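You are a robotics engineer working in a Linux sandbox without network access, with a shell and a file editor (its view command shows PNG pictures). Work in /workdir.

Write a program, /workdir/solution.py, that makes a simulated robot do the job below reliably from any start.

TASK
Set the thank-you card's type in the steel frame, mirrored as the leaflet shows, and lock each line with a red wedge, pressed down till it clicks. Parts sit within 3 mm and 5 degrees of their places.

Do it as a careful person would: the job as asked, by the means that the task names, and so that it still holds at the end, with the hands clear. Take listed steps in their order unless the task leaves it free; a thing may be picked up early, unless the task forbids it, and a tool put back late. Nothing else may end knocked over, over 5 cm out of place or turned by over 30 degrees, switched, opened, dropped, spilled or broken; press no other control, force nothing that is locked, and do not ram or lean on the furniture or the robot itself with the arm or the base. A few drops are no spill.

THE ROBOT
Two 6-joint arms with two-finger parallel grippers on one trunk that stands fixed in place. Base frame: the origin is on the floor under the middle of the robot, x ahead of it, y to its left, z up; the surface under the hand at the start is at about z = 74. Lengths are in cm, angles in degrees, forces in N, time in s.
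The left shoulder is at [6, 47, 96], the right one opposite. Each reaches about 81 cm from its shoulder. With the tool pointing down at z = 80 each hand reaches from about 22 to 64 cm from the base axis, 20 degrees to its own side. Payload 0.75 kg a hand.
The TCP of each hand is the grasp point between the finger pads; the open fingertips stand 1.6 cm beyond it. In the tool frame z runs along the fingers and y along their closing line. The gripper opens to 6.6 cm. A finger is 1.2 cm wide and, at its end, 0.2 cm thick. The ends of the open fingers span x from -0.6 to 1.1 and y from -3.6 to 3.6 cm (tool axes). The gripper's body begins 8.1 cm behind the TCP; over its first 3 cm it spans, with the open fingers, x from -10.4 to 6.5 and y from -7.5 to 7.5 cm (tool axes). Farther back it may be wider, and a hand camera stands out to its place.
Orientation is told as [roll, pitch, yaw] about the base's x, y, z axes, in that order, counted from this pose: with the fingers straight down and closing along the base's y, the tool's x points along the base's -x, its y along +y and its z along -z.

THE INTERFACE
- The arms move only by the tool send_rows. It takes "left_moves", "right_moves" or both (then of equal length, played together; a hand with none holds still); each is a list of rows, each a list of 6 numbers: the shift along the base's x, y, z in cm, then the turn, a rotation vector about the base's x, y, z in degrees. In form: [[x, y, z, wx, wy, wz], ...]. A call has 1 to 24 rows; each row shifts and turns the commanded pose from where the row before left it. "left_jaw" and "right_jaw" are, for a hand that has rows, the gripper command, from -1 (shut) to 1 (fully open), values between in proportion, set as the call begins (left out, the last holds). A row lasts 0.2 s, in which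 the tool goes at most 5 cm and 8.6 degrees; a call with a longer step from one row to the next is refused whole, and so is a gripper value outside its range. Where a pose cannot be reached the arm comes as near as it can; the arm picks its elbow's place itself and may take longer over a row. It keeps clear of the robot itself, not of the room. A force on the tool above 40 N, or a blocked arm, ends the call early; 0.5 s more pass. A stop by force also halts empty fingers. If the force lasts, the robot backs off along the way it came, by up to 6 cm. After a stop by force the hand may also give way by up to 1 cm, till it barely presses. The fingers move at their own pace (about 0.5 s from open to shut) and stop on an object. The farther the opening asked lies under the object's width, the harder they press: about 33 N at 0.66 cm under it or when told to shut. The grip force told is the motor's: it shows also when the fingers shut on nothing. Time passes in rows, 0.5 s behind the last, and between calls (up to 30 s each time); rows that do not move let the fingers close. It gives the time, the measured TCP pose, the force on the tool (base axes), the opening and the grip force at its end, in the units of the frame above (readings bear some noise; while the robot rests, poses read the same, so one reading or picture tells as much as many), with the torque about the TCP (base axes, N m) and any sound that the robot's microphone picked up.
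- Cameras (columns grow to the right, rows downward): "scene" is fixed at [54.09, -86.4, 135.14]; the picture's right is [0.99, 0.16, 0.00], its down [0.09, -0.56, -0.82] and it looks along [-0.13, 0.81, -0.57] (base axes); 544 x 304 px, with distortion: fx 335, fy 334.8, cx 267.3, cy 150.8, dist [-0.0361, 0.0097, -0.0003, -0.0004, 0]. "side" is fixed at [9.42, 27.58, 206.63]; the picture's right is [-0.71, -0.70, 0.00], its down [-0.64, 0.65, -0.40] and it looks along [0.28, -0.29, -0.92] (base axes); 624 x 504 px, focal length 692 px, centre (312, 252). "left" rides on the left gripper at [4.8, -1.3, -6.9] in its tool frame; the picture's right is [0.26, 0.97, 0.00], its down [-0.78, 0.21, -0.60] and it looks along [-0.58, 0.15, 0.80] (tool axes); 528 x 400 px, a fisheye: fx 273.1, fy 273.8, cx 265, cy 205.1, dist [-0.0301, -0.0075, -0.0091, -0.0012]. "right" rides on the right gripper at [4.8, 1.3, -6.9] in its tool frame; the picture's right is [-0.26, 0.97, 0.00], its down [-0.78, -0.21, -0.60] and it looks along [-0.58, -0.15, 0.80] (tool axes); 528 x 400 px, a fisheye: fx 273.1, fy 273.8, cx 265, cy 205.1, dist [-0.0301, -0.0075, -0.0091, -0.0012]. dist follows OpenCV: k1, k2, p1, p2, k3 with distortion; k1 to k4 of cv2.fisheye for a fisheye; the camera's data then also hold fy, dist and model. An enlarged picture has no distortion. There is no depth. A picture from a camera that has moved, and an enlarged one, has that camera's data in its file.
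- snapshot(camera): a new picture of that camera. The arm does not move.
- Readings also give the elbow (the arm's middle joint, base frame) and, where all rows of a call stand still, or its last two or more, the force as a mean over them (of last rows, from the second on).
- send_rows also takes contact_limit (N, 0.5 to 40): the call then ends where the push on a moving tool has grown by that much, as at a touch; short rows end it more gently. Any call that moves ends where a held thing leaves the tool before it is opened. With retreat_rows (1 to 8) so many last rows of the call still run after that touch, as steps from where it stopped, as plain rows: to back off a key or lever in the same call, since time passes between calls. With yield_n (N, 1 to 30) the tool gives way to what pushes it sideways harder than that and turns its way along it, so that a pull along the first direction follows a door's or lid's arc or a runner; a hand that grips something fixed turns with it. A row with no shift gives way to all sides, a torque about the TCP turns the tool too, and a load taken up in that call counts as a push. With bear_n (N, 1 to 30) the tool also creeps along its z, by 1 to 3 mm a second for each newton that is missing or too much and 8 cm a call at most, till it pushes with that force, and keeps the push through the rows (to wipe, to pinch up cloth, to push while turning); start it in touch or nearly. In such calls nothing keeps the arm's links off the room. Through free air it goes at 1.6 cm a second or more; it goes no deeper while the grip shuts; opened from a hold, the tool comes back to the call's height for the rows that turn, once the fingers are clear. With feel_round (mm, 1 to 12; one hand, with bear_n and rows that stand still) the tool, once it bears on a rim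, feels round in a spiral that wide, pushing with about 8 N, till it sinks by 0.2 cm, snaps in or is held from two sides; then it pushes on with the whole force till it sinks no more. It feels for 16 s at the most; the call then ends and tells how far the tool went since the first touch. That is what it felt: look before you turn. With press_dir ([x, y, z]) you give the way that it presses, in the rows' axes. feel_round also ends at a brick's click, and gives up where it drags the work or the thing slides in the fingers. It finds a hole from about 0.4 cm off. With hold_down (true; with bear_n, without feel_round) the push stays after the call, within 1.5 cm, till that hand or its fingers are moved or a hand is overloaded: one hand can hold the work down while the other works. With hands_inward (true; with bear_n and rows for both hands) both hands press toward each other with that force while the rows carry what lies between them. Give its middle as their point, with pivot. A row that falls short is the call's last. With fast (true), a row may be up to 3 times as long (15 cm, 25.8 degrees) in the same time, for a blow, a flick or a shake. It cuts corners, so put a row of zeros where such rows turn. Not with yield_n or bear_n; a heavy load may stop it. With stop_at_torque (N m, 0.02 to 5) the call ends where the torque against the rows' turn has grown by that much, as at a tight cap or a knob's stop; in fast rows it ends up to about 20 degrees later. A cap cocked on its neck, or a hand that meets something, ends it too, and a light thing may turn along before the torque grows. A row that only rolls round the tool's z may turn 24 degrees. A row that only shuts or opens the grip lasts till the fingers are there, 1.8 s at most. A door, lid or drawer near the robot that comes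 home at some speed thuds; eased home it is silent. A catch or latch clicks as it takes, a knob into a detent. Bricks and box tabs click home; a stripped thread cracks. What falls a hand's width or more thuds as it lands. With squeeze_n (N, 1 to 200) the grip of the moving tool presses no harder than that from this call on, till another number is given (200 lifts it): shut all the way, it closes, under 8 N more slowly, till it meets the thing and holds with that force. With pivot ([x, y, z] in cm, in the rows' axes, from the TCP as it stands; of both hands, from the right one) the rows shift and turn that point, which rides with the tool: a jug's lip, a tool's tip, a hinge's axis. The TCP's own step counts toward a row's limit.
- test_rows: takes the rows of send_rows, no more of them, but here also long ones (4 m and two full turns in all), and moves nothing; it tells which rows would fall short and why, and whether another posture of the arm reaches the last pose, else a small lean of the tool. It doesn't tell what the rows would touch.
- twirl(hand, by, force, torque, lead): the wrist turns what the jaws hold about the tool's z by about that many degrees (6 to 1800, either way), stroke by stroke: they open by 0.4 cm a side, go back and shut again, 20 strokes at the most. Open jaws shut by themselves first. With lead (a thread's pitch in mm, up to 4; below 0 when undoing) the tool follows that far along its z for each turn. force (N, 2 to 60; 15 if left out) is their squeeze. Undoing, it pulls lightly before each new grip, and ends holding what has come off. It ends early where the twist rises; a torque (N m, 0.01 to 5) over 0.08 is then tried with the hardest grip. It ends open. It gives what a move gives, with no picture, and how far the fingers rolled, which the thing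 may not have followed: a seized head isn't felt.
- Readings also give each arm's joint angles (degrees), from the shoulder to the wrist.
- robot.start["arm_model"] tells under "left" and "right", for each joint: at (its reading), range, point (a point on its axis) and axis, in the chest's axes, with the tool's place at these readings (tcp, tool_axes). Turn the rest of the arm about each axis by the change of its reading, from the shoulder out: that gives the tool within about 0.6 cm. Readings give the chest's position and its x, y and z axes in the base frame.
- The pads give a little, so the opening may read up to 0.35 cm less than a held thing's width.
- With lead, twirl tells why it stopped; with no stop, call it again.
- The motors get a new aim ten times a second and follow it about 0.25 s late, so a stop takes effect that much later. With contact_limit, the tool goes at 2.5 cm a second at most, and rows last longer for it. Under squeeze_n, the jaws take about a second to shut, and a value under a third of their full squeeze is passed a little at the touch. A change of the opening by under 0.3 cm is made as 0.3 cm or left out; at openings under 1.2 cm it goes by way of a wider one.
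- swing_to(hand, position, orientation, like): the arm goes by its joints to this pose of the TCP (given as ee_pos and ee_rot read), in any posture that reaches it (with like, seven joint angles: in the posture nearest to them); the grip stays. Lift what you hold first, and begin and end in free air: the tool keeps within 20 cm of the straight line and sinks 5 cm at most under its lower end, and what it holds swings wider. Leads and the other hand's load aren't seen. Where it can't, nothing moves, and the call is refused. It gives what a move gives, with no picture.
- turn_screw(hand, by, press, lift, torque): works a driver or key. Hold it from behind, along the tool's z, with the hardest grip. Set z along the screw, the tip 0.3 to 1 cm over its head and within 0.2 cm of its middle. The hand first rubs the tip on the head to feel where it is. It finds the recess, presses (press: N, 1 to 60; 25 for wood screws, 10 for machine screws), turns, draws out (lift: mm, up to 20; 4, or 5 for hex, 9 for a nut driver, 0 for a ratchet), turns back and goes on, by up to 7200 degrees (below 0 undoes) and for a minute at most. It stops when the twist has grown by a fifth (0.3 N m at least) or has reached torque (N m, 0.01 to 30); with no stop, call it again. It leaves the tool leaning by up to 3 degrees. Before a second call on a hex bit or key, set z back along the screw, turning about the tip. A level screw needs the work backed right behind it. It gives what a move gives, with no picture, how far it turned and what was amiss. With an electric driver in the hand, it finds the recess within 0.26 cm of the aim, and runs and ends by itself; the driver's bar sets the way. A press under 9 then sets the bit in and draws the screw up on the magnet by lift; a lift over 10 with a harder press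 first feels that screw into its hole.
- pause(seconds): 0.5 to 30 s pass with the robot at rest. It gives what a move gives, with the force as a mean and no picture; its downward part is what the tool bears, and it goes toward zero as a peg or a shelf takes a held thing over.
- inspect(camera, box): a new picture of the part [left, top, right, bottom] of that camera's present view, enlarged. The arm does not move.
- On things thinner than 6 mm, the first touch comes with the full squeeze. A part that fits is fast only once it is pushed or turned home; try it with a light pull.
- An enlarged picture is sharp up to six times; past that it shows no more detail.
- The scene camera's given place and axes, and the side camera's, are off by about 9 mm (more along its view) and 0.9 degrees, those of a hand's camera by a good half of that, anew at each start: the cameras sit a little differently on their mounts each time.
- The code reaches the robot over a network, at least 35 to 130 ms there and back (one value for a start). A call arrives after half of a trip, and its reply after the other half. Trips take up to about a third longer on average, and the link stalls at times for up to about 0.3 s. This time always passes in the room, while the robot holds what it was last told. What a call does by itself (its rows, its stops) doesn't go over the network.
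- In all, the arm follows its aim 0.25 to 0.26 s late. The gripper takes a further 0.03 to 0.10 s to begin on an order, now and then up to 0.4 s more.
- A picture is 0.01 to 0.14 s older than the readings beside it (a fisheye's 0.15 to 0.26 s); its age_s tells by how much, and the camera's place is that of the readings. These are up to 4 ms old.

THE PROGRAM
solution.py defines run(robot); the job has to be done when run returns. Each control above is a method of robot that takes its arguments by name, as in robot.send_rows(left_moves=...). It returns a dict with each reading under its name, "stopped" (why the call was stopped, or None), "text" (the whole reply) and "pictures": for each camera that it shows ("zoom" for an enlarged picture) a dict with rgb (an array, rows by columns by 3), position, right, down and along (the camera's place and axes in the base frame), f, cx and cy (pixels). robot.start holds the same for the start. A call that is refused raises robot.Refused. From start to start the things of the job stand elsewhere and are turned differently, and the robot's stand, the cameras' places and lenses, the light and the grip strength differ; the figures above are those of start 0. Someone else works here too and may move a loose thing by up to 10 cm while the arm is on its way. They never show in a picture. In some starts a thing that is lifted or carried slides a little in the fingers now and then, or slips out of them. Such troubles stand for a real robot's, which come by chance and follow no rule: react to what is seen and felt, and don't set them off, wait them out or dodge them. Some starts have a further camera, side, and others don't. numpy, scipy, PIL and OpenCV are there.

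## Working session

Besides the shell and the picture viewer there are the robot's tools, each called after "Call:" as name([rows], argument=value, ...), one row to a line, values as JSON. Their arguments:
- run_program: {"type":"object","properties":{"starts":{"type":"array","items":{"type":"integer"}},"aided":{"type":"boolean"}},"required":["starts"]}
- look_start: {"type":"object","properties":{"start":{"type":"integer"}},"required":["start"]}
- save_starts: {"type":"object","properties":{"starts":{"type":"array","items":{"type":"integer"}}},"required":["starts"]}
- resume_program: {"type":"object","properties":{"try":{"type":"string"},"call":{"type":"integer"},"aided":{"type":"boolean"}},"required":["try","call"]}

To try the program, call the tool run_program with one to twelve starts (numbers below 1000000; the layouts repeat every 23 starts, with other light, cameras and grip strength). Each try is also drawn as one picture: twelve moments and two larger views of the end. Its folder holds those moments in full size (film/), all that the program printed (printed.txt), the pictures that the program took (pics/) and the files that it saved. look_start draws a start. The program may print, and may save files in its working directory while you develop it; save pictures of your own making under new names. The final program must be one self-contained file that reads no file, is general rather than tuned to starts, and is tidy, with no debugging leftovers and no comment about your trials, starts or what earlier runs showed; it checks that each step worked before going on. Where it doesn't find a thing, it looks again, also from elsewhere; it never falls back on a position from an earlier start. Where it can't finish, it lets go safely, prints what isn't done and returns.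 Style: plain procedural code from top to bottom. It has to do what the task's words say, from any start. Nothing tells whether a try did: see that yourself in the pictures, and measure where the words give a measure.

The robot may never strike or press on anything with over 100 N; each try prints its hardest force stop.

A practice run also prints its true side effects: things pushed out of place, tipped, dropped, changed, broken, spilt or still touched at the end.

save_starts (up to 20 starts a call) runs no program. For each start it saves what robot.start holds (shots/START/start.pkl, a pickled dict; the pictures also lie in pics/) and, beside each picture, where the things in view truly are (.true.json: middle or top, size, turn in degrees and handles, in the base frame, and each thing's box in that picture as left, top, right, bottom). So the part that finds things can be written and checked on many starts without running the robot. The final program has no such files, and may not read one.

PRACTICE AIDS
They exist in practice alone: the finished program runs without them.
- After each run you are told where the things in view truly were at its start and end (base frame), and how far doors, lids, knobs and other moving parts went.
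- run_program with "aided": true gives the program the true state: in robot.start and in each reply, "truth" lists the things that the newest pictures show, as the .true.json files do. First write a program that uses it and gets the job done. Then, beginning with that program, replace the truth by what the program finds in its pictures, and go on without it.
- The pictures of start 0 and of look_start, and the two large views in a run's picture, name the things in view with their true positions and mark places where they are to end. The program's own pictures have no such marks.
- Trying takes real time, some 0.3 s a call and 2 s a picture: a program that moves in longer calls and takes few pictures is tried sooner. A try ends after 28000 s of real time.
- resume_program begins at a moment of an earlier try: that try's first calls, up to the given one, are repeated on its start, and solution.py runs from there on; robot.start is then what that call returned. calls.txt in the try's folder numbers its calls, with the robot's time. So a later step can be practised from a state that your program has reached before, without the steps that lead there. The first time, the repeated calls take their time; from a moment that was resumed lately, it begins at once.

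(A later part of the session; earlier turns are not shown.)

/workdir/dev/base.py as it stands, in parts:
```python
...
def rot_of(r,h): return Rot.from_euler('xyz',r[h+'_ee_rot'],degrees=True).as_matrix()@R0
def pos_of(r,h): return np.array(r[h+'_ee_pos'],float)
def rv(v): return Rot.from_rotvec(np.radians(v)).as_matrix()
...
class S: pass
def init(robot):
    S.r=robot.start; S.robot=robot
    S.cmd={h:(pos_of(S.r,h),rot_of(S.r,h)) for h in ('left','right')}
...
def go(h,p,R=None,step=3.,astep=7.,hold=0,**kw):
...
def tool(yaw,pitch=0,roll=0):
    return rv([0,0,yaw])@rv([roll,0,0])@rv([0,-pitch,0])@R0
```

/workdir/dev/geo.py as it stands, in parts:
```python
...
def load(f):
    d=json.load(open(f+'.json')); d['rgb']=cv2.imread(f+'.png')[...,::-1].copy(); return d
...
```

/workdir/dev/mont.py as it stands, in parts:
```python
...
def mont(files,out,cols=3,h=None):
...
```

View /workdir/dev/m.png

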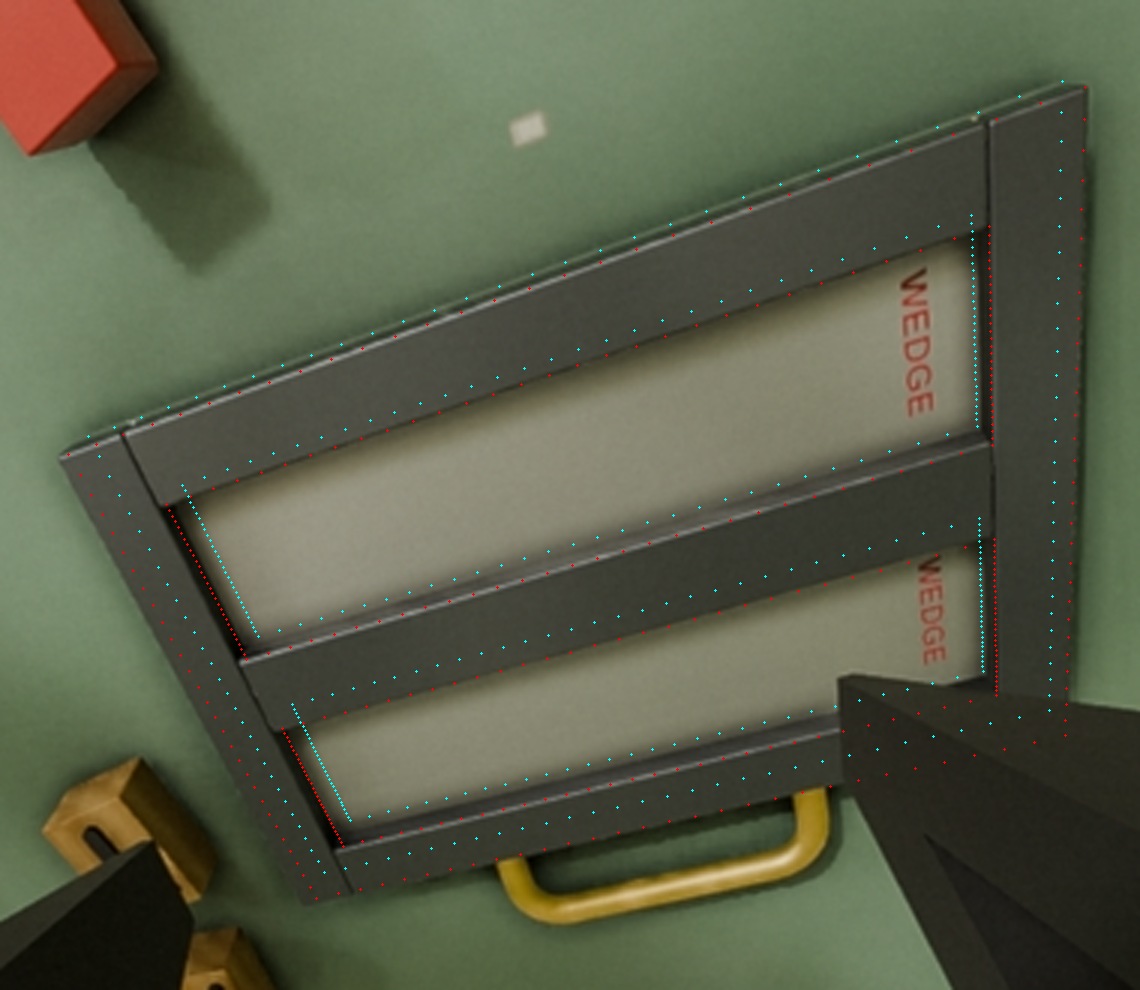

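```bash
cd /workdir; cat > dev/kin.py <<'E'
SH={'left':np.array([6,47,96.]),'right':np.array([6,-47,96.])}
SG={'left':np.array([-1,1,1,-1,1,-1.]),'right':np.ones(6)}
L1,L2,L3,DL=30.594,30.0,20.0,11.31
def Rz(a): a=np.radians(a);c,s=np.cos(a),np.sin(a);return np.array([[c,-s,0],[s,c,0],[0,0,1]])
def Ry(a): a=np.radians(a);c,s=np.cos(a),np.sin(a);return np.array([[c,0,s],[0,1,0],[-s,0,c]])
def fk(h,q):
    A=Rz(q[0]);e=SH[h]+L1*(A@Ry(q[1]+DL))[:,2];B=A@Ry(q[1]+q[2]);w=e+L2*B[:,2]
    R=B@Rz(q[3])@Ry(q[4])@Rz(q[5]);return w+L3*R[:,2],R
def ik(h,p,R):
    w=np.array(p)-L3*R[:,2]-SH[h];d=np.linalg.norm(w)
    if d>L1+L2-.01: return None
    q1=np.degrees(np.arctan2(w[1],w[0]));el=np.degrees(np.arccos(w[2]/d))
    a=np.degrees(np.arccos((L1**2+d*d-L2**2)/(2*L1*d)));b=np.degrees(np.arccos((L2**2+d*d-L1**2)/(2*L2*d)))
    q2=el-a-DL;q3=el+b-q2
    M=(Rz(q1)@Ry(q2+q3)).T@R
    return np.array([q1,q2,q3,*np.degrees([np.arctan2(M[1,2],M[0,2]),np.arccos(M[2,2]),np.arctan2(M[2,1],-M[2,0])])])
def qread(r,h): return np.delete(r[h+'_joint angles'],2)*SG[h]
E
cat dev/base.py dev/kin.py > solution.py; cat >> solution.py <<'E'
LOG=[]
def log(h,tag,pic=None):
    LOG.append(dict(tag=tag,h=h,cmd=S.cmd[h],r={k:v for k,v in S.r.items() if k not in('text','pictures')},pic=pic))
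def goq(h,q,**kw):
    p,R=fk(h,q); go(h,p,R,**kw)
def snap(h,tag,box=None):
    time.sleep(.3)
    S.r=S.robot.snapshot(camera=h) if box is None else S.robot.inspect(camera=h,box=box)
    log(h,tag,list(S.r['pictures'].values())[0])
def show(h,tag=''): pass
def run(robot):
    init(robot); rng=np.random.default_rng(0)
    go('left',[33,25,100],tool(0))
    h='right'
    go(h,[46,-13,86],tool(-60,0))
    q0=ik(h,*S.cmd[h])
    seq=[.3,.6,.9,1.2,1.5,1.8,2.1,1.8,1.5,1.2,.9,.6,.3,0,-.3,-.6,-.9,-1.2,-1.5,-1.8,-1.5,-1.2,-.9,-.6,-.3,0,.3,.6,.9,1.2,1.3,1.4,1.5]
    for s in seq:
        goq(h,q0+s*np.array([1,1,1,1,1,1])); log(h,'fr'); snap(h,'hyst')
    for k in range(36):
        while 1:
            p=np.array([46,-15,84])+rng.uniform(-1,1,3)*[6,8,4]+[0,0,rng.choice([0,0,8])]
            yaw=rng.uniform(-110,150)
            R=rv([rng.uniform(-15,25),rng.uniform(-25,10),0])@tool(yaw)
            q=ik(h,p,R)
            c=p+R@[4.8,1.3,-6.9]; a=R@[-.3,-.1,.9]; v=np.array([52,-10,75])-c
            if q is not None and q[1]<66 and abs(q[5])<165 and v@a/np.linalg.norm(v)/np.linalg.norm(a)>.88 and p[2]>82: break
        go(h,p,R,step=4,astep=8); snap(h,'cal')
    pickle.dump(LOG,open('log.pkl','wb'))
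E

```

```text
(no output)
```

Call:
run_program(starts=[0,9])

```text
start 0: the program ran to its end; ended at 144 s after 140 calls; force stops 0; side effects: none; picture: runs/007_start0/film.png
truly, at the start (base frame, cm): letter t block middle [56.2, -23.8, 75.2], turned -81.0 degrees; letter h block middle [46.5, 13.0, 75.2], turned 88.0 degrees; letter a block middle [55.3, -41.0, 75.2], turned -93.0 degrees; letter n block middle [44.5, 22.9, 75.2], turned 6.0 degrees; letter k block middle [62.1, -24.4, 75.2], turned -93.0 degrees; flower block middle [54.9, 14.1, 75.2], turned -161.0 degrees; letter y block middle [37.9, -5.0, 75.2], turned 125.0 degrees; letter o block middle [35.9, -33.5, 75.2], turned -69.0 degrees; letter u block middle [52.1, 6.1, 75.2], turned -94.0 degrees; heart block middle [44.2, -43.1, 75.2], turned -130.0 degrees; locking wedge middle [40.3, -16.5, 75.4], turned -75.0 degrees; locking wedge middle [65.1, 4.8, 75.4], turned 8.0 degrees; printing frame middle [54.5, -10.0, 74.8], turned -90.0 degrees; letter l block middle [56.5, -34.0, 75.2], turned -85.0 degrees; letter e block middle [56.5, 21.5, 75.2], turned 82.0 degrees
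truly, at the end (base frame, cm): letter t block middle [56.2, -23.8, 75.2], turned -81.0 degrees; letter h block middle [46.5, 13.0, 75.2], turned 88.0 degrees; letter a block middle [55.3, -41.0, 75.2], turned -93.0 degrees; letter n block middle [44.5, 22.9, 75.2], turned 6.0 degrees; letter k block middle [62.1, -24.4, 75.2], turned -93.0 degrees; flower block middle [54.9, 14.1, 75.2], turned -161.0 degrees; letter y block middle [37.9, -5.0, 75.2], turned 125.0 degrees; letter o block middle [35.9, -33.5, 75.2], turned -69.0 degrees; letter u block middle [52.1, 6.1, 75.2], turned -94.0 degrees; heart block middle [44.2, -43.1, 75.2], turned -130.0 degrees; locking wedge middle [40.3, -16.5, 75.4], turned -75.0 degrees; locking wedge middle [65.1, 4.8, 75.4], turned 8.0 degrees; printing frame middle [54.5, -10.0, 74.8], turned -90.0 degrees; letter l block middle [56.5, -34.0, 75.2], turned -85.0 degrees; letter e block middle [56.5, 21.5, 75.2], turned 82.0 degrees; paper pad middle [59.0, 44.0, 74.6], turned -95.0 degrees

start 9: the program ran to its end; ended at 144 s after 140 calls; force stops 0; side effects: none; picture: runs/007_start9/film.png
truly, at the start (base frame, cm): letter t block middle [48.8, -30.2, 75.2], turned -74.0 degrees; letter h block middle [37.4, 9.5, 75.2], turned 88.0 degrees; letter a block middle [62.4, -41.8, 75.2], turned -73.0 degrees; letter n block middle [46.8, 25.1, 75.2], turned 12.0 degrees; letter k block middle [62.5, -28.2, 75.2], turned -63.0 degrees; flower block middle [54.7, 15.7, 75.2], turned -159.0 degrees; letter y block middle [44.8, 8.3, 75.2], turned 85.0 degrees; letter o block middle [42.8, -36.5, 75.2], turned -52.0 degrees; letter u block middle [51.3, 8.0, 75.2], turned -75.0 degrees; heart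 block middle [51.8, -41.7, 75.2], turned -90.0 degrees; locking wedge middle [48.4, -24.9, 75.4], turned -84.0 degrees; locking wedge middle [62.5, 10.1, 75.4], turned -9.0 degrees; letter e block middle [56.5, 21.5, 75.2], turned 82.0 degrees; printing frame middle [54.5, -10.0, 74.8], turned -90.0 degrees; letter l block middle [56.5, -34.0, 75.2], turned -85.0 degrees
truly, at the end (base frame, cm): letter t block middle [48.8, -30.2, 75.2], turned -74.0 degrees; letter h block middle [37.4, 9.5, 75.2], turned 88.0 degrees; letter a block middle [62.4, -41.8, 75.2], turned -73.0 degrees; letter n block middle [46.8, 25.1, 75.2], turned 12.0 degrees; letter k block middle [62.5, -28.2, 75.2], turned -63.0 degrees; flower block middle [54.7, 15.7, 75.2], turned -159.0 degrees; letter y block middle [44.8, 8.3, 75.2], turned 85.0 degrees; letter o block middle [42.8, -36.5, 75.2], turned -52.0 degrees; letter u block middle [51.3, 8.0, 75.2], turned -75.0 degrees; heart block middle [51.8, -41.7, 75.2], turned -90.0 degrees; locking wedge middle [48.4, -24.9, 75.4], turned -84.0 degrees; locking wedge middle [62.5, 10.1, 75.4], turned -9.0 degrees; printing frame middle [54.5, -10.0, 74.8], turned -90.0 degrees; letter l block middle [56.5, -34.0, 75.2], turned -85.0 degrees; letter e block middle [56.5, 21.5, 75.2], turned 82.0 degrees; paper pad middle [59.0, 44.0, 74.6], turned -95.0 degrees
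```

```bash
cd /workdir; ls -la --time-style=full-iso runs/007_start0 runs/007_start9 | grep -v pics; cat > dev/a1.py <<'E'
import sys,pickle; sys.path.insert(0,'dev')
exec(open('dev/base.py').read()); exec(open('dev/kin.py').read())
np.set_printoptions(precision=2,suppress=True,linewidth=170)
for run in ('007_start0','007_start9'):
    L=pickle.load(open(f'runs/{run}/log.pkl','rb'))
    q0=None
    for e in L:
        h=e['h'];r=e['r']
        qc=ik(h,*e['cmd']);qm=ik(h,pos_of(r,h),rot_of(r,h))
        if q0 is None: q0=qc-.3
        if e['tag']=='hyst' and run[-1]=='0': print('%5.2f'%(qc-q0)[0],qm-q0,qm-qc,r[h+'_contact_force'])
        if e['tag']=='cal' and run[-1]=='9': print(np.sign(qc-qp).astype(int),qm-qc,np.round(qm-qread(r,h),2),np.round(qc))
        qp=qm
E
python3 dev/a1.py
```

```text
runs/007_start0:
total 44156
drwxr-xr-x 4 agent agent     4096 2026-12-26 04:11:36.973756795 +0000 .
drwxr-xr-x 8 agent agent     4096 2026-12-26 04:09:00.109750179 +0000 ..
-rw-r--r-- 1 agent agent     2784 1970-01-01 00:00:00.000000000 +0000 calls.txt
drwxr-xr-x 2 agent agent     4096 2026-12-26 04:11:36.925756793 +0000 film
-rw-r--r-- 1 agent agent  1388012 1970-01-01 00:00:00.000000000 +0000 film.png
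-rw-r--r-- 1 agent agent 43799527 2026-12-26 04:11:28.621756443 +0000 log.pkl
-rw-r--r-- 1 agent agent        0 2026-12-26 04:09:00.421750192 +0000 printed.txt
-rw-r--r-- 1 agent agent     3751 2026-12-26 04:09:00.113051513 +0000 solution.py

runs/007_start9:
total 44144
drwxr-xr-x 4 agent agent     4096 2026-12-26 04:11:34.677756698 +0000 .
drwxr-xr-x 8 agent agent     4096 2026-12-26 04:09:00.109750179 +0000 ..
-rw-r--r-- 1 agent agent     2783 1970-01-01 00:00:00.000000000 +0000 calls.txt
drwxr-xr-x 2 agent agent     4096 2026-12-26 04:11:34.617756696 +0000 film
-rw-r--r-- 1 agent agent  1373197 1970-01-01 00:00:00.000000000 +0000 film.png
-rw-r--r-- 1 agent agent 43799527 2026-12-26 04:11:25.793756323 +0000 log.pkl
-rw-r--r-- 1 agent agent        0 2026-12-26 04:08:59.880792767 +0000 printed.txt
-rw-r--r-- 1 agent agent     3751 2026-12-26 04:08:59.503245517 +0000 solution.pyTraceback (most recent call last):
  File "/workdir/dev/a1.py", line 9, in <module>
    qc=ik(h,*e['cmd']);qm=ik(h,pos_of(r,h),rot_of(r,h))
                               ~~~~~~^^^^^
  File "<string>", line 5, in pos_of
KeyError: 'right_ee_pos'
```

```bash
cd /workdir; cat > dev/a1.py <<'E'
import sys,pickle; sys.path.insert(0,'dev')
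exec(open('dev/base.py').read()); exec(open('dev/kin.py').read())
np.set_printoptions(precision=2,suppress=True,linewidth=170)
for s in range(0,23,5):
    st=pickle.load(open(f'shots/{s}/start.pkl','rb'))
    for h in ('left','right'):
        d=st['pictures'][h];R=rot_of(st,h)
        print(s,h,R.T@(d['position']-pos_of(st,h)),np.round(R.T@np.array([d['right'],d['down'],d['along']]).T,4).T.ravel().tolist(),d['f'],d['cx'],d['cy'],d['dist'][0], np.round(fk(h,qread(st,h))[0]-pos_of(st,h),2))
for run in ('007_start0','007_start9'):
    L=pickle.load(open(f'runs/{run}/log.pkl','rb'))
    q0=None; print(L[1]['r'])
    for e in L:
        h=e['h'];r=e['r']
        if e['tag']!='fr': continue
        qc=ik(h,*e['cmd']);qm=ik(h,pos_of(r,h),rot_of(r,h))
        if q0 is None: q0=qc-.3
        if run[-1]=='0' or abs((qc-q0)[0])>1.7: print('%5.2f'%(qc-q0)[0],qm-q0,qm-qc,r[h+'_contact_force'])
E
python3 dev/a1.py
```

```text
0 left [ 4.68 -1.32 -6.92] [0.2562, 0.9666, 0.0007, -0.7763, 0.2061, -0.5959, -0.5761, 0.1521, 0.8031] 273.1 265.0 205.1 -0.0301 [ 0.05 -0.01 -0.04]
0 right [ 4.76  1.2  -6.9 ] [-0.2559, 0.9667, 0.0015, -0.7757, -0.2044, -0.5971, -0.5769, -0.1539, 0.8022] 273.1 265.0 205.1 -0.0301 [ 0.03  0.04 -0.04]
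5 left [ 4.86 -1.2  -6.88] [0.2572, 0.9663, 0.0005, -0.7751, 0.2066, -0.5971, -0.5771, 0.1533, 0.8021] 273.1 265.0 205.1 -0.0301 [ 0.01 -0.06 -0.05]
5 right [ 4.83  1.3  -6.9 ] [-0.2547, 0.9671, 0.001, -0.776, -0.2038, -0.5969, -0.577, -0.153, 0.8023] 273.1 265.0 205.1 -0.0301 [ 0.02  0.02 -0.06]
10 left [ 4.86 -1.23 -6.88] [0.2556, 0.9668, 0.0002, -0.7761, 0.2052, -0.5964, -0.5765, 0.1521, 0.8027] 273.1 265.0 205.1 -0.0301 [ 0.03 -0.04 -0.08]
10 right [ 4.82  1.31 -6.94] [-0.2559, 0.9666, 0.0004, -0.7764, -0.2054, -0.5959, -0.576, -0.1528, 0.8031] 273.1 265.0 205.1 -0.0301 [0.06 0.03 0.03]
15 left [ 4.7  -1.35 -6.94] [0.2556, 0.9668, 0.0008, -0.7755, 0.2055, -0.5969, -0.5772, 0.152, 0.8023] 273.1 265.0 205.1 -0.0301 [-0.   -0.03 -0.02]
15 right [ 4.73  1.21 -6.91] [-0.2564, 0.9665, 0.0007, -0.7753, -0.2053, -0.5974, -0.5772, -0.1537, 0.802] 273.1 265.0 205.1 -0.0301 [ 0.03  0.04 -0.04]
20 left [ 4.69 -1.38 -6.9 ] [0.2563, 0.9666, -0.0009, -0.7761, 0.2053, -0.5963, -0.5761, 0.1536, 0.8027] 273.1 265.0 205.1 -0.0301 [ 0.02 -0.03 -0.06]
20 right [ 4.75  1.22 -6.88] [-0.256, 0.9667, 0.0003, -0.7766, -0.2054, -0.5954, -0.5755, -0.1527, 0.8035] 273.1 265.0 205.1 -0.0301 [0.02 0.05 0.  ]
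{'stopped': None, 'taken': ''}
 0.30 [ 0.39  0.17  0.72 -0.84  0.79  0.56] [ 0.09 -0.13  0.42 -1.14  0.49  0.26] [-7.9, -8.5, 0.1]
 0.60 [ 0.73  0.19  0.72 -0.59  0.84  1.22] [ 0.13 -0.41  0.12 -1.19  0.24  0.62] [3.2, 1.6, 3.3]
 0.90 [ 0.99  0.66  0.8  -0.35  1.36  1.32] [ 0.09 -0.24 -0.1  -1.25  0.46  0.42] [-0.5, -1.1, 1.9]
 1.20 [ 1.23  1.06  1.16 -0.13  1.59  1.5 ] [ 0.03 -0.14 -0.04 -1.33  0.39  0.3 ] [-0.8, 0.0, 2.7]
 1.50 [1.45 1.16 2.   0.32 1.47 1.97] [-0.05 -0.34  0.5  -1.18 -0.03  0.47] [-0.5, -1.3, 1.9]
 1.80 [1.74 1.6  2.02 0.67 1.97 2.16] [-0.06 -0.2   0.22 -1.13  0.17  0.36] [-2.2, -2.9, 1.4]
 2.10 [2.16 1.66 2.08 0.8  2.24 2.44] [ 0.06 -0.44 -0.02 -1.3   0.14  0.34] [1.5, 0.1, 2.3]
 1.80 [2.17 1.69 2.12 0.77 2.49 2.47] [ 0.37 -0.11  0.32 -1.03  0.69  0.67] [-7.1, -6.6, 1.1]
 1.50 [2.07 1.74 1.92 0.63 2.05 2.51] [ 0.57  0.24  0.42 -0.87  0.55  1.01] [-6.3, -5.1, -0.2]
 1.20 [1.81 1.74 1.72 0.22 1.51 2.37] [ 0.61  0.54  0.52 -0.98  0.31  1.17] [-3.4, -2.4, -0.3]
 0.90 [ 1.58  1.69  1.51 -0.33  1.47  1.94] [ 0.68  0.79  0.61 -1.23  0.57  1.04] [-5.6, -3.3, -1.6]
 0.60 [ 1.21  1.72  1.22 -0.55  0.85  1.73] [ 0.61  1.12  0.62 -1.15  0.25  1.13] [-1.5, -0.6, -3.0]
 0.30 [ 0.96  1.71  0.91 -0.74  0.9   1.54] [ 0.66  1.41  0.61 -1.04  0.6   1.24] [-2.0, 0.6, -3.6]
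-0.00 [ 0.76  1.56  0.58 -1.22  0.74  1.09] [ 0.76  1.56  0.58 -1.22  0.74  1.09] [-0.6, 0.8, -5.5]
-0.30 [ 0.28  1.24  0.27 -1.21  0.44  0.68] [ 0.58  1.54  0.57 -0.91  0.74  0.98] [-0.3, 0.2, -4.7]
-0.60 [ 0.08  1.17 -0.45 -1.72  0.3   0.71] [ 0.68  1.77  0.15 -1.12  0.9   1.31] [-1.1, 0.1, -5.7]
-0.90 [-0.38  0.77 -0.52 -1.83 -0.35 -0.12] [ 0.52  1.67  0.38 -0.93  0.55  0.78] [-0.6, 0.9, -4.3]
-1.20 [-0.56  0.56 -0.82 -2.27 -0.48 -0.19] [ 0.64  1.76  0.38 -1.07  0.72  1.01] [-0.3, 1.1, -5.0]
-1.50 [-0.83  0.29 -1.27 -2.63 -0.62 -0.28] [ 0.67  1.79  0.23 -1.13  0.88  1.22] [3.7, 3.5, -4.2]
-1.80 [-1.17 -0.19 -1.23 -3.03 -1.35 -0.52] [ 0.63  1.61  0.57 -1.23  0.45  1.28] [1.0, 3.1, -3.9]
-1.50 [-1.21 -0.33 -1.14 -2.45 -1.59 -0.62] [ 0.29  1.17  0.36 -0.95 -0.09  0.88] [7.1, 7.5, -2.6]
-1.20 [-1.15 -0.47 -0.89 -2.51 -0.88 -0.55] [ 0.05  0.73  0.31 -1.31  0.32  0.65] [-1.2, -1.3, -2.0]
-0.90 [-0.86 -0.41 -1.   -2.19 -0.78 -0.45] [ 0.04  0.49 -0.1  -1.29  0.12  0.45] [4.7, 3.8, 0.8]
-0.60 [-0.43 -0.44 -0.9  -2.01 -0.36 -0.16] [ 0.17  0.16 -0.3  -1.41  0.24  0.44] [-3.0, -2.5, 2.7]
-0.30 [-0.31 -0.09 -0.88 -1.65  0.14  0.36] [-0.01  0.21 -0.58 -1.35  0.44  0.66] [0.5, -0.7, 3.0]
-0.00 [ 0.07  0.24 -0.38 -1.28  0.67  0.65] [ 0.07  0.24 -0.38 -1.28  0.67  0.65] [-4.8, -4.5, 2.1]
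 0.30 [ 0.28  0.35 -0.31 -0.89  0.84  0.75] [-0.02  0.05 -0.61 -1.19  0.54  0.45] [0.4, 0.2, 2.8]
 0.60 [ 0.89  0.43  0.71 -0.78  0.75  1.25] [ 0.29 -0.17  0.11 -1.38  0.15  0.65] [1.0, -0.4, 2.4]
 0.90 [ 0.94  0.82  0.81 -0.42  1.42  1.3 ] [ 0.04 -0.08 -0.09 -1.32  0.52  0.4 ] [-1.2, -2.4, 1.2]
 1.20 [ 1.25  0.95  1.29 -0.1   1.25  1.41] [ 0.05 -0.25  0.09 -1.3   0.05  0.21] [2.1, 1.9, 2.4]
 1.30 [ 1.28  1.18  1.34 -0.04  1.58  1.82] [-0.02 -0.12  0.04 -1.34  0.28  0.52] [0.6, -0.1, 1.6]
 1.40 [1.38 1.21 1.62 0.11 1.44 1.77] [-0.02 -0.19  0.22 -1.29  0.04  0.37] [3.2, 2.0, 2.4]
 1.50 [1.49 1.48 1.79 0.18 2.21 1.88] [-0.01 -0.02  0.29 -1.32  0.71  0.38] [-9.1, -9.0, 1.0]
{'stopped': None, 'taken': ''}
 1.80 [1.93 1.5  2.15 0.6  1.65 2.17] [ 0.13 -0.3   0.35 -1.2  -0.15  0.37] [0.5, -1.1, 3.0]
 2.10 [2.17 2.05 2.02 0.93 2.5  2.31] [ 0.07 -0.05 -0.08 -1.17  0.4   0.21] [-4.0, -4.6, 1.0]
 1.80 [2.2  2.09 2.11 0.81 2.3  2.38] [ 0.4   0.29  0.31 -0.99  0.5   0.58] [-4.6, -4.5, 0.3]
-1.80 [-1.22 -0.57 -0.49 -2.63 -1.88 -0.76] [ 0.58  1.23  1.31 -0.83 -0.08  1.04] [-0.1, 0.0, -4.3]
```

```bash
cd /workdir; cat > dev/a1.py <<'E'
import sys,pickle; sys.path.insert(0,'dev')
exec(open('dev/base.py').read()); exec(open('dev/kin.py').read())
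np.set_printoptions(precision=2,suppress=True,linewidth=170)
for run in ('007_start0',):
    L=pickle.load(open(f'runs/{run}/log.pkl','rb'))
    q0=None
    for i,e in enumerate(L):
        h=e['h'];r=e['r']
        if e['tag']!='fr': continue
        qc=ik(h,*e['cmd']);qm=qread(r,h)
        d=L[i+1]['pic'];Rc=np.array([d['right'],d['down'],d['along']]).T
        M=np.array([[-0.2560, 0.9667, 0.0], [-0.776, -0.2054, -0.5963], [-0.5765, -0.1527, 0.8027]]).T
        R=Rc@M.T; R=Rot.from_matrix(R).as_matrix(); p=d['position']-R@[4.8,1.27,-6.9]
        if q0 is None: q0=qc-.3
        print('%5.2f'%(qc-q0)[0],qm-q0,ik(h,p,R)-qm,p-pos_of(r,h),fk(h,qm)[0]-pos_of(r,h))
E
python3 dev/a1.py
```

```text
 0.30 [ 0.34  0.32  0.65 -0.8   0.84  0.54] [-0.01 -0.18  0.1  -0.05 -0.   -0.04] [ 0.03 -0.07  0.01] [ 0.02 -0.03 -0.1 ]
 0.60 [ 0.74  0.32  0.65 -0.6   0.74  1.24] [-0.09 -0.16  0.17 -0.07  0.12 -0.09] [ 0.03 -0.11 -0.02] [ 0.04  0.04 -0.08]
 0.90 [ 1.04  0.82  0.75 -0.4   1.34  1.34] [-0.12 -0.21  0.19 -0.02  0.04 -0.07] [ 0.01 -0.11 -0.02] [-0.01  0.02 -0.11]
 1.20 [ 1.24  1.22  0.95 -0.1   1.64  1.44] [-0.04 -0.09  0.09 -0.08  0.12 -0.04] [ 0.02 -0.04  0.  ] [ 0.04  0.05 -0.04]
 1.50 [1.44 1.22 1.95 0.3  1.44 1.94] [ 0.   -0.01  0.12 -0.07  0.53 -0.03] [-0.13 -0.17 -0.05] [ 0.03  0.01 -0.02]
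 1.80 [1.74 1.72 1.95 0.7  1.94 2.04] [-0.07 -0.09  0.08 -0.02  0.1  -0.01] [ 0.02 -0.07 -0.02] [ 0.02  0.02 -0.07]
 2.10 [2.14 1.82 1.95 0.8  2.24 2.44] [-0.04 -0.19  0.22 -0.06  0.07 -0.04] [ 0.01 -0.1   0.  ] [ 0.04  0.01 -0.07]
 1.80 [2.14 1.82 2.05 0.8  2.44 2.44] [-0.04 -0.13  0.05 -0.06  0.09 -0.05] [ 0.05 -0.06  0.01] [ 0.03  0.01 -0.08]
 1.50 [2.04 1.82 1.85 0.7  2.04 2.44] [-0.04 -0.16  0.18 -0.12  0.05 -0.06] [ 0.02 -0.1   0.02] [ 0.03  0.01 -0.04]
 1.20 [1.84 1.82 1.55 0.2  1.54 2.34] [-0.08 -0.12  0.18 -0.08  0.04  0.  ] [ 0.04 -0.06  0.04] [0.04 0.06 0.01]
 0.90 [ 1.54  1.82  1.35 -0.3   1.44  1.84] [-0.02 -0.07  0.06 -0.06  0.12  0.02] [ 0.05 -0.04  0.01] [ 0.07  0.03 -0.04]
 0.60 [ 1.24  1.82  1.15 -0.5   0.84  1.64] [-0.1  -0.09  0.03 -0.1   0.11 -0.03] [ 0.05 -0.07  0.02] [-0.01  0.05 -0.05]
 0.30 [ 0.94  1.82  0.85 -0.7   0.84  1.54] [-0.07 -0.13  0.05 -0.1   0.06 -0.09] [ 0.08 -0.08  0.03] [ 0.03  0.01 -0.07]
-0.00 [ 0.74  1.62  0.55 -1.2   0.64  1.04] [-0.04 -0.14  0.11 -0.08  0.09 -0.04] [ 0.04 -0.07  0.04] [ 0.04  0.02 -0.04]
-0.30 [ 0.24  1.42  0.15 -1.2   0.44  0.64] [-0.02 -0.2   0.05 -0.08  0.06 -0.  ] [ 0.07 -0.05  0.06] [ 0.05 -0.01 -0.1 ]
-0.60 [ 0.04  1.22 -0.45 -1.6   0.24  0.64] [-0.05 -0.28  0.11 -0.21  0.03  0.01] [ 0.08 -0.09  0.16] [ 0.01  0.01 -0.04]
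-0.90 [-0.36  0.82 -0.55 -1.8  -0.36 -0.16] [-0.07 -0.12  0.13 -0.06  0.03 -0.05] [ 0.   -0.07  0.02] [-0.01  0.03 -0.02]
-1.20 [-0.56  0.62 -0.85 -2.2  -0.56 -0.26] [-0.1  -0.19  0.16 -0.11  0.03 -0.03] [ 0.05 -0.09  0.06] [ 0.01  0.04 -0.03]
-1.50 [-0.86  0.32 -1.25 -2.6  -0.76 -0.36] [-0.06 -0.43  0.25 -0.2  -0.25 -0.04] [ 0.15 -0.07  0.25] [ 0.04  0.01 -0.04]
-1.80 [-1.16 -0.08 -1.35 -2.9  -1.36 -0.56] [-0.1  -0.25  0.2  -0.18 -0.1  -0.07] [ 0.08 -0.06  0.1 ] [ 0.01  0.07 -0.04]
-1.50 [-1.16 -0.28 -1.15 -2.4  -1.66 -0.66] [-0.1  -0.15  0.23 -0.07  0.   -0.01] [-0.02 -0.09 -0.02] [-0.02  0.06 -0.04]
-1.20 [-1.16 -0.28 -1.15 -2.4  -0.76 -0.66] [-0.06 -0.18  0.19 -0.12  0.04 -0.02] [ 0.03 -0.07  0.03] [ 0.03  0.06 -0.04]
-0.90 [-0.86 -0.28 -1.05 -2.1  -0.86 -0.46] [-0.03 -0.19  0.19 -0.12  0.32 -0.04] [-0.08 -0.12 -0.01] [ 0.01  0.05 -0.09]
-0.60 [-0.46 -0.28 -1.05 -2.   -0.36 -0.26] [-0.06 -0.04  0.25 -0.01  0.33 -0.02] [-0.08 -0.19 -0.16] [ 0.06  0.01 -0.06]
-0.30 [-0.26  0.12 -1.05 -1.6   0.14  0.34] [-0.06 -0.18  0.18 -0.05  0.07 -0.02] [-0.01 -0.03 -0.03] [ 0.01  0.08 -0.1 ]
-0.00 [ 0.04  0.42 -0.55 -1.2   0.64  0.54] [-0.04 -0.12  0.1  -0.14  0.25 -0.01] [ 0.02 -0.1  -0.01] [ 0.06  0.04 -0.07]
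 0.30 [ 0.24  0.52 -0.45 -0.8   0.84  0.64] [-0.02 -0.21  0.23 -0.08  0.05 -0.02] [-0.   -0.08 -0.01] [ 0.04  0.02 -0.08]
 0.60 [ 0.84  0.52  0.65 -0.7   0.64  1.14] [-0.04  0.01  0.16  0.23  0.41 -0.03] [-0.14 -0.1  -0.14] [ 0.06  0.02 -0.05]
 0.90 [ 0.94  0.92  0.75 -0.4   1.34  1.24] [-0.03 -0.13  0.15 -0.09  0.07 -0.04] [ 0.01 -0.07 -0.01] [ 0.03  0.02 -0.06]
 1.20 [1.24 1.02 1.25 0.   1.24 1.24] [-0.09 -0.19  0.25 -0.11 -0.04 -0.03] [ 0.02 -0.12  0.01] [-0.    0.02 -0.04]
 1.30 [1.24 1.32 1.35 0.   1.54 1.74] [-0.05 -0.22  0.19  0.01 -0.   -0.04] [-0.   -0.1  -0.02] [ 0.01 -0.03 -0.13]
 1.40 [1.34 1.32 1.65 0.2  1.34 1.74] [-0.04 -0.14  0.1  -0.05  0.04 -0.04] [ 0.01 -0.07 -0.02] [ 0.01 -0.   -0.1 ]
 1.50 [1.44 1.62 1.75 0.2  2.14 1.84] [-0.03 -0.16  0.13 -0.07  0.21 -0.01] [-0.01 -0.12 -0.01] [ 0.04 -0.01 -0.1 ]
```

```bash
cd /workdir; cat dev/base.py dev/kin.py > solution.py; cat >> solution.py <<'E'
LOG=[]
def log(h,tag,pic=None):
    LOG.append(dict(tag=tag,h=h,cmd=S.cmd[h],r={k:v for k,v in S.r.items() if k not in('text','pictures')},pic=pic))
def snap(h,tag,box=None):
    r=S.robot.snapshot(camera=h) if box is None else S.robot.inspect(camera=h,box=box)
    log(h,tag,list(r['pictures'].values())[0])
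def show(h,tag=''): pass
def run(robot):
    init(robot)
    T=robot.start['truth']
    go('left',[33,25,100],tool(0))
    for h in ('right','left'):
      for t in T:
        c=np.array(t['centre'])
        if 'frame' in t['name'] or (h=='left')!=(c[1]>-10): continue
        d=c-SH[h]; yaw0=np.degrees(np.arctan2(d[1],d[0]))
        for dy in (0,120*(1 if h=='right' else -1)):
          for tilt in range(0,60,5):
            R=rv(np.array([d[1],-d[0],0])/np.hypot(*d[:2])*tilt)@tool(yaw0+dy)
            p=c+[0,0,7]-R[:,0]*2
            q=ik(h,p,R)
            if q is not None and q[1]<64 and q[2]>25: break
          go(h,S.cmd[h][0]*[1,1,0]+[0,0,85]);go(h,p*[1,1,0]+[0,0,85],R);go(h,p,R,hold=2)
          snap(h,t['name'])
          pic=LOG[-1]['pic'];v=np.array([pic['right'],pic['down'],pic['along']])@(c-pic['position'])
          th=np.arctan2(np.hypot(*v[:2]),v[2]);u=np.array([265,205])+273*th*v[:2]/np.hypot(*v[:2])
          snap(h,t['name']+' zoom',[int(max(0,u[0]-75)),int(max(0,u[1]-75)),int(min(528,u[0]+75)),int(min(400,u[1]+75))])
      go(h,S.cmd[h][0]*[1,1,0]+[0,0,88]);go(h,[33,-35 if h=='right' else 35,100],tool(0))
    pickle.dump(LOG,open('log.pkl','wb'))
E

```

```text
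(no output)
```

Call:
run_program(starts=[0,5], aided=true)

```text
start 0: the program ran to its end; ended at 186 s after 145 calls; force stops 0; side effects: none; picture: runs/008_start0/film.png
truly, at the start (base frame, cm): letter t block middle [56.2, -23.8, 75.2], turned -81.0 degrees; letter h block middle [46.5, 13.0, 75.2], turned 88.0 degrees; letter a block middle [55.3, -41.0, 75.2], turned -93.0 degrees; letter n block middle [44.5, 22.9, 75.2], turned 6.0 degrees; letter k block middle [62.1, -24.4, 75.2], turned -93.0 degrees; flower block middle [54.9, 14.1, 75.2], turned -161.0 degrees; letter y block middle [37.9, -5.0, 75.2], turned 125.0 degrees; letter o block middle [35.9, -33.5, 75.2], turned -69.0 degrees; letter u block middle [52.1, 6.1, 75.2], turned -94.0 degrees; heart block middle [44.2, -43.1, 75.2], turned -130.0 degrees; locking wedge middle [40.3, -16.5, 75.4], turned -75.0 degrees; locking wedge middle [65.1, 4.8, 75.4], turned 8.0 degrees; printing frame middle [54.5, -10.0, 74.8], turned -90.0 degrees; letter l block middle [56.5, -34.0, 75.2], turned -85.0 degrees; letter e block middle [56.5, 21.5, 75.2], turned 82.0 degrees
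truly, at the end (base frame, cm): letter t block middle [56.2, -23.8, 75.2], turned -81.0 degrees; letter h block middle [46.5, 13.0, 75.2], turned 88.0 degrees; letter a block middle [55.3, -41.0, 75.2], turned -93.0 degrees; letter n block middle [44.5, 22.9, 75.2], turned 6.0 degrees; letter k block middle [62.1, -24.4, 75.2], turned -93.0 degrees; flower block middle [54.9, 14.1, 75.2], turned -161.0 degrees; letter y block middle [37.9, -5.0, 75.2], turned 125.0 degrees; letter o block middle [35.9, -33.5, 75.2], turned -69.0 degrees; letter u block middle [52.1, 6.1, 75.2], turned -94.0 degrees; heart block middle [36.0, -41.5, 75.2], turned -122.0 degrees; locking wedge middle [40.3, -16.5, 75.4], turned -75.0 degrees; locking wedge middle [65.1, 4.8, 75.4], turned 8.0 degrees; letter l block middle [56.5, -34.0, 75.2], turned -85.0 degrees; letter e block middle [56.5, 21.5, 75.2], turned 82.0 degrees; paper pad middle [59.0, 44.0, 74.6], turned -95.0 degrees; printing frame middle [54.5, -10.0, 74.8], turned -90.0 degrees

start 5: the program ran to its end; ended at 190 s after 145 calls; force stops 0; side effects: none; picture: runs/008_start5/film.png
truly, at the start (base frame, cm): letter t block middle [58.2, -21.0, 75.2], turned -113.0 degrees; letter h block middle [46.9, 20.3, 75.2], turned 76.0 degrees; letter a block middle [61.2, -39.7, 75.2], turned -66.0 degrees; letter n block middle [48.8, 26.9, 75.2], turned -16.0 degrees; letter k block middle [66.9, -16.7, 75.2], turned -112.0 degrees; flower block middle [56.2, 20.3, 75.2], turned -151.0 degrees; letter y block middle [43.3, 11.4, 75.2], turned 104.0 degrees; letter o block middle [38.5, -24.9, 75.2], turned -118.0 degrees; letter u block middle [57.3, 8.8, 75.2], turned -93.0 degrees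; heart block middle [43.4, -40.0, 75.2], turned -135.0 degrees; locking wedge middle [48.4, -20.1, 75.4], turned -106.0 degrees; locking wedge middle [65.7, 9.1, 75.4], turned 17.0 degrees; printing frame middle [54.5, -5.0, 74.8], turned -90.0 degrees; letter e block middle [56.5, 26.5, 75.2], turned 82.0 degrees; letter l block middle [56.5, -29.0, 75.2], turned -85.0 degrees
truly, at the end (base frame, cm): letter t block middle [58.2, -21.0, 75.2], turned -113.0 degrees; letter h block middle [46.9, 20.3, 75.2], turned 76.0 degrees; letter a block middle [61.2, -39.7, 75.2], turned -66.0 degrees; letter n block middle [48.8, 26.9, 75.2], turned -16.0 degrees; letter k block middle [65.5, -9.8, 75.2], turned -112.0 degrees; flower block middle [56.2, 20.3, 75.2], turned -151.0 degrees; letter y block middle [43.3, 11.4, 75.2], turned 104.0 degrees; letter o block middle [38.5, -24.9, 75.2], turned -118.0 degrees; letter u block middle [57.3, 8.8, 75.2], turned -93.0 degrees; heart block middle [43.4, -40.0, 75.2], turned -135.0 degrees; locking wedge middle [48.4, -20.1, 75.4], turned -106.0 degrees; locking wedge middle [65.7, 9.1, 75.4], turned 17.0 degrees; letter l block middle [56.5, -29.0, 75.2], turned -85.0 degrees; letter e block middle [56.5, 26.5, 75.2], turned 82.0 degrees; paper pad middle [59.0, 49.0, 74.6], turned -95.0 degrees; ink case middle [52.0, -60.0, 74.9], turned -82.0 degrees
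```

```bash
cd /workdir; python3 - <<'E'
import pickle,sys,cv2,numpy as np
sys.path.insert(0,'dev'); from mont import mont
L=pickle.load(open('runs/008_start0/log.pkl','rb'))
Z=[e['pic']['rgb'][...,::-1].copy() for e in L if 'zoom' in e['tag']]
mont(Z,'dev/m.png',6,280)
E
```

```text
(no output)
```

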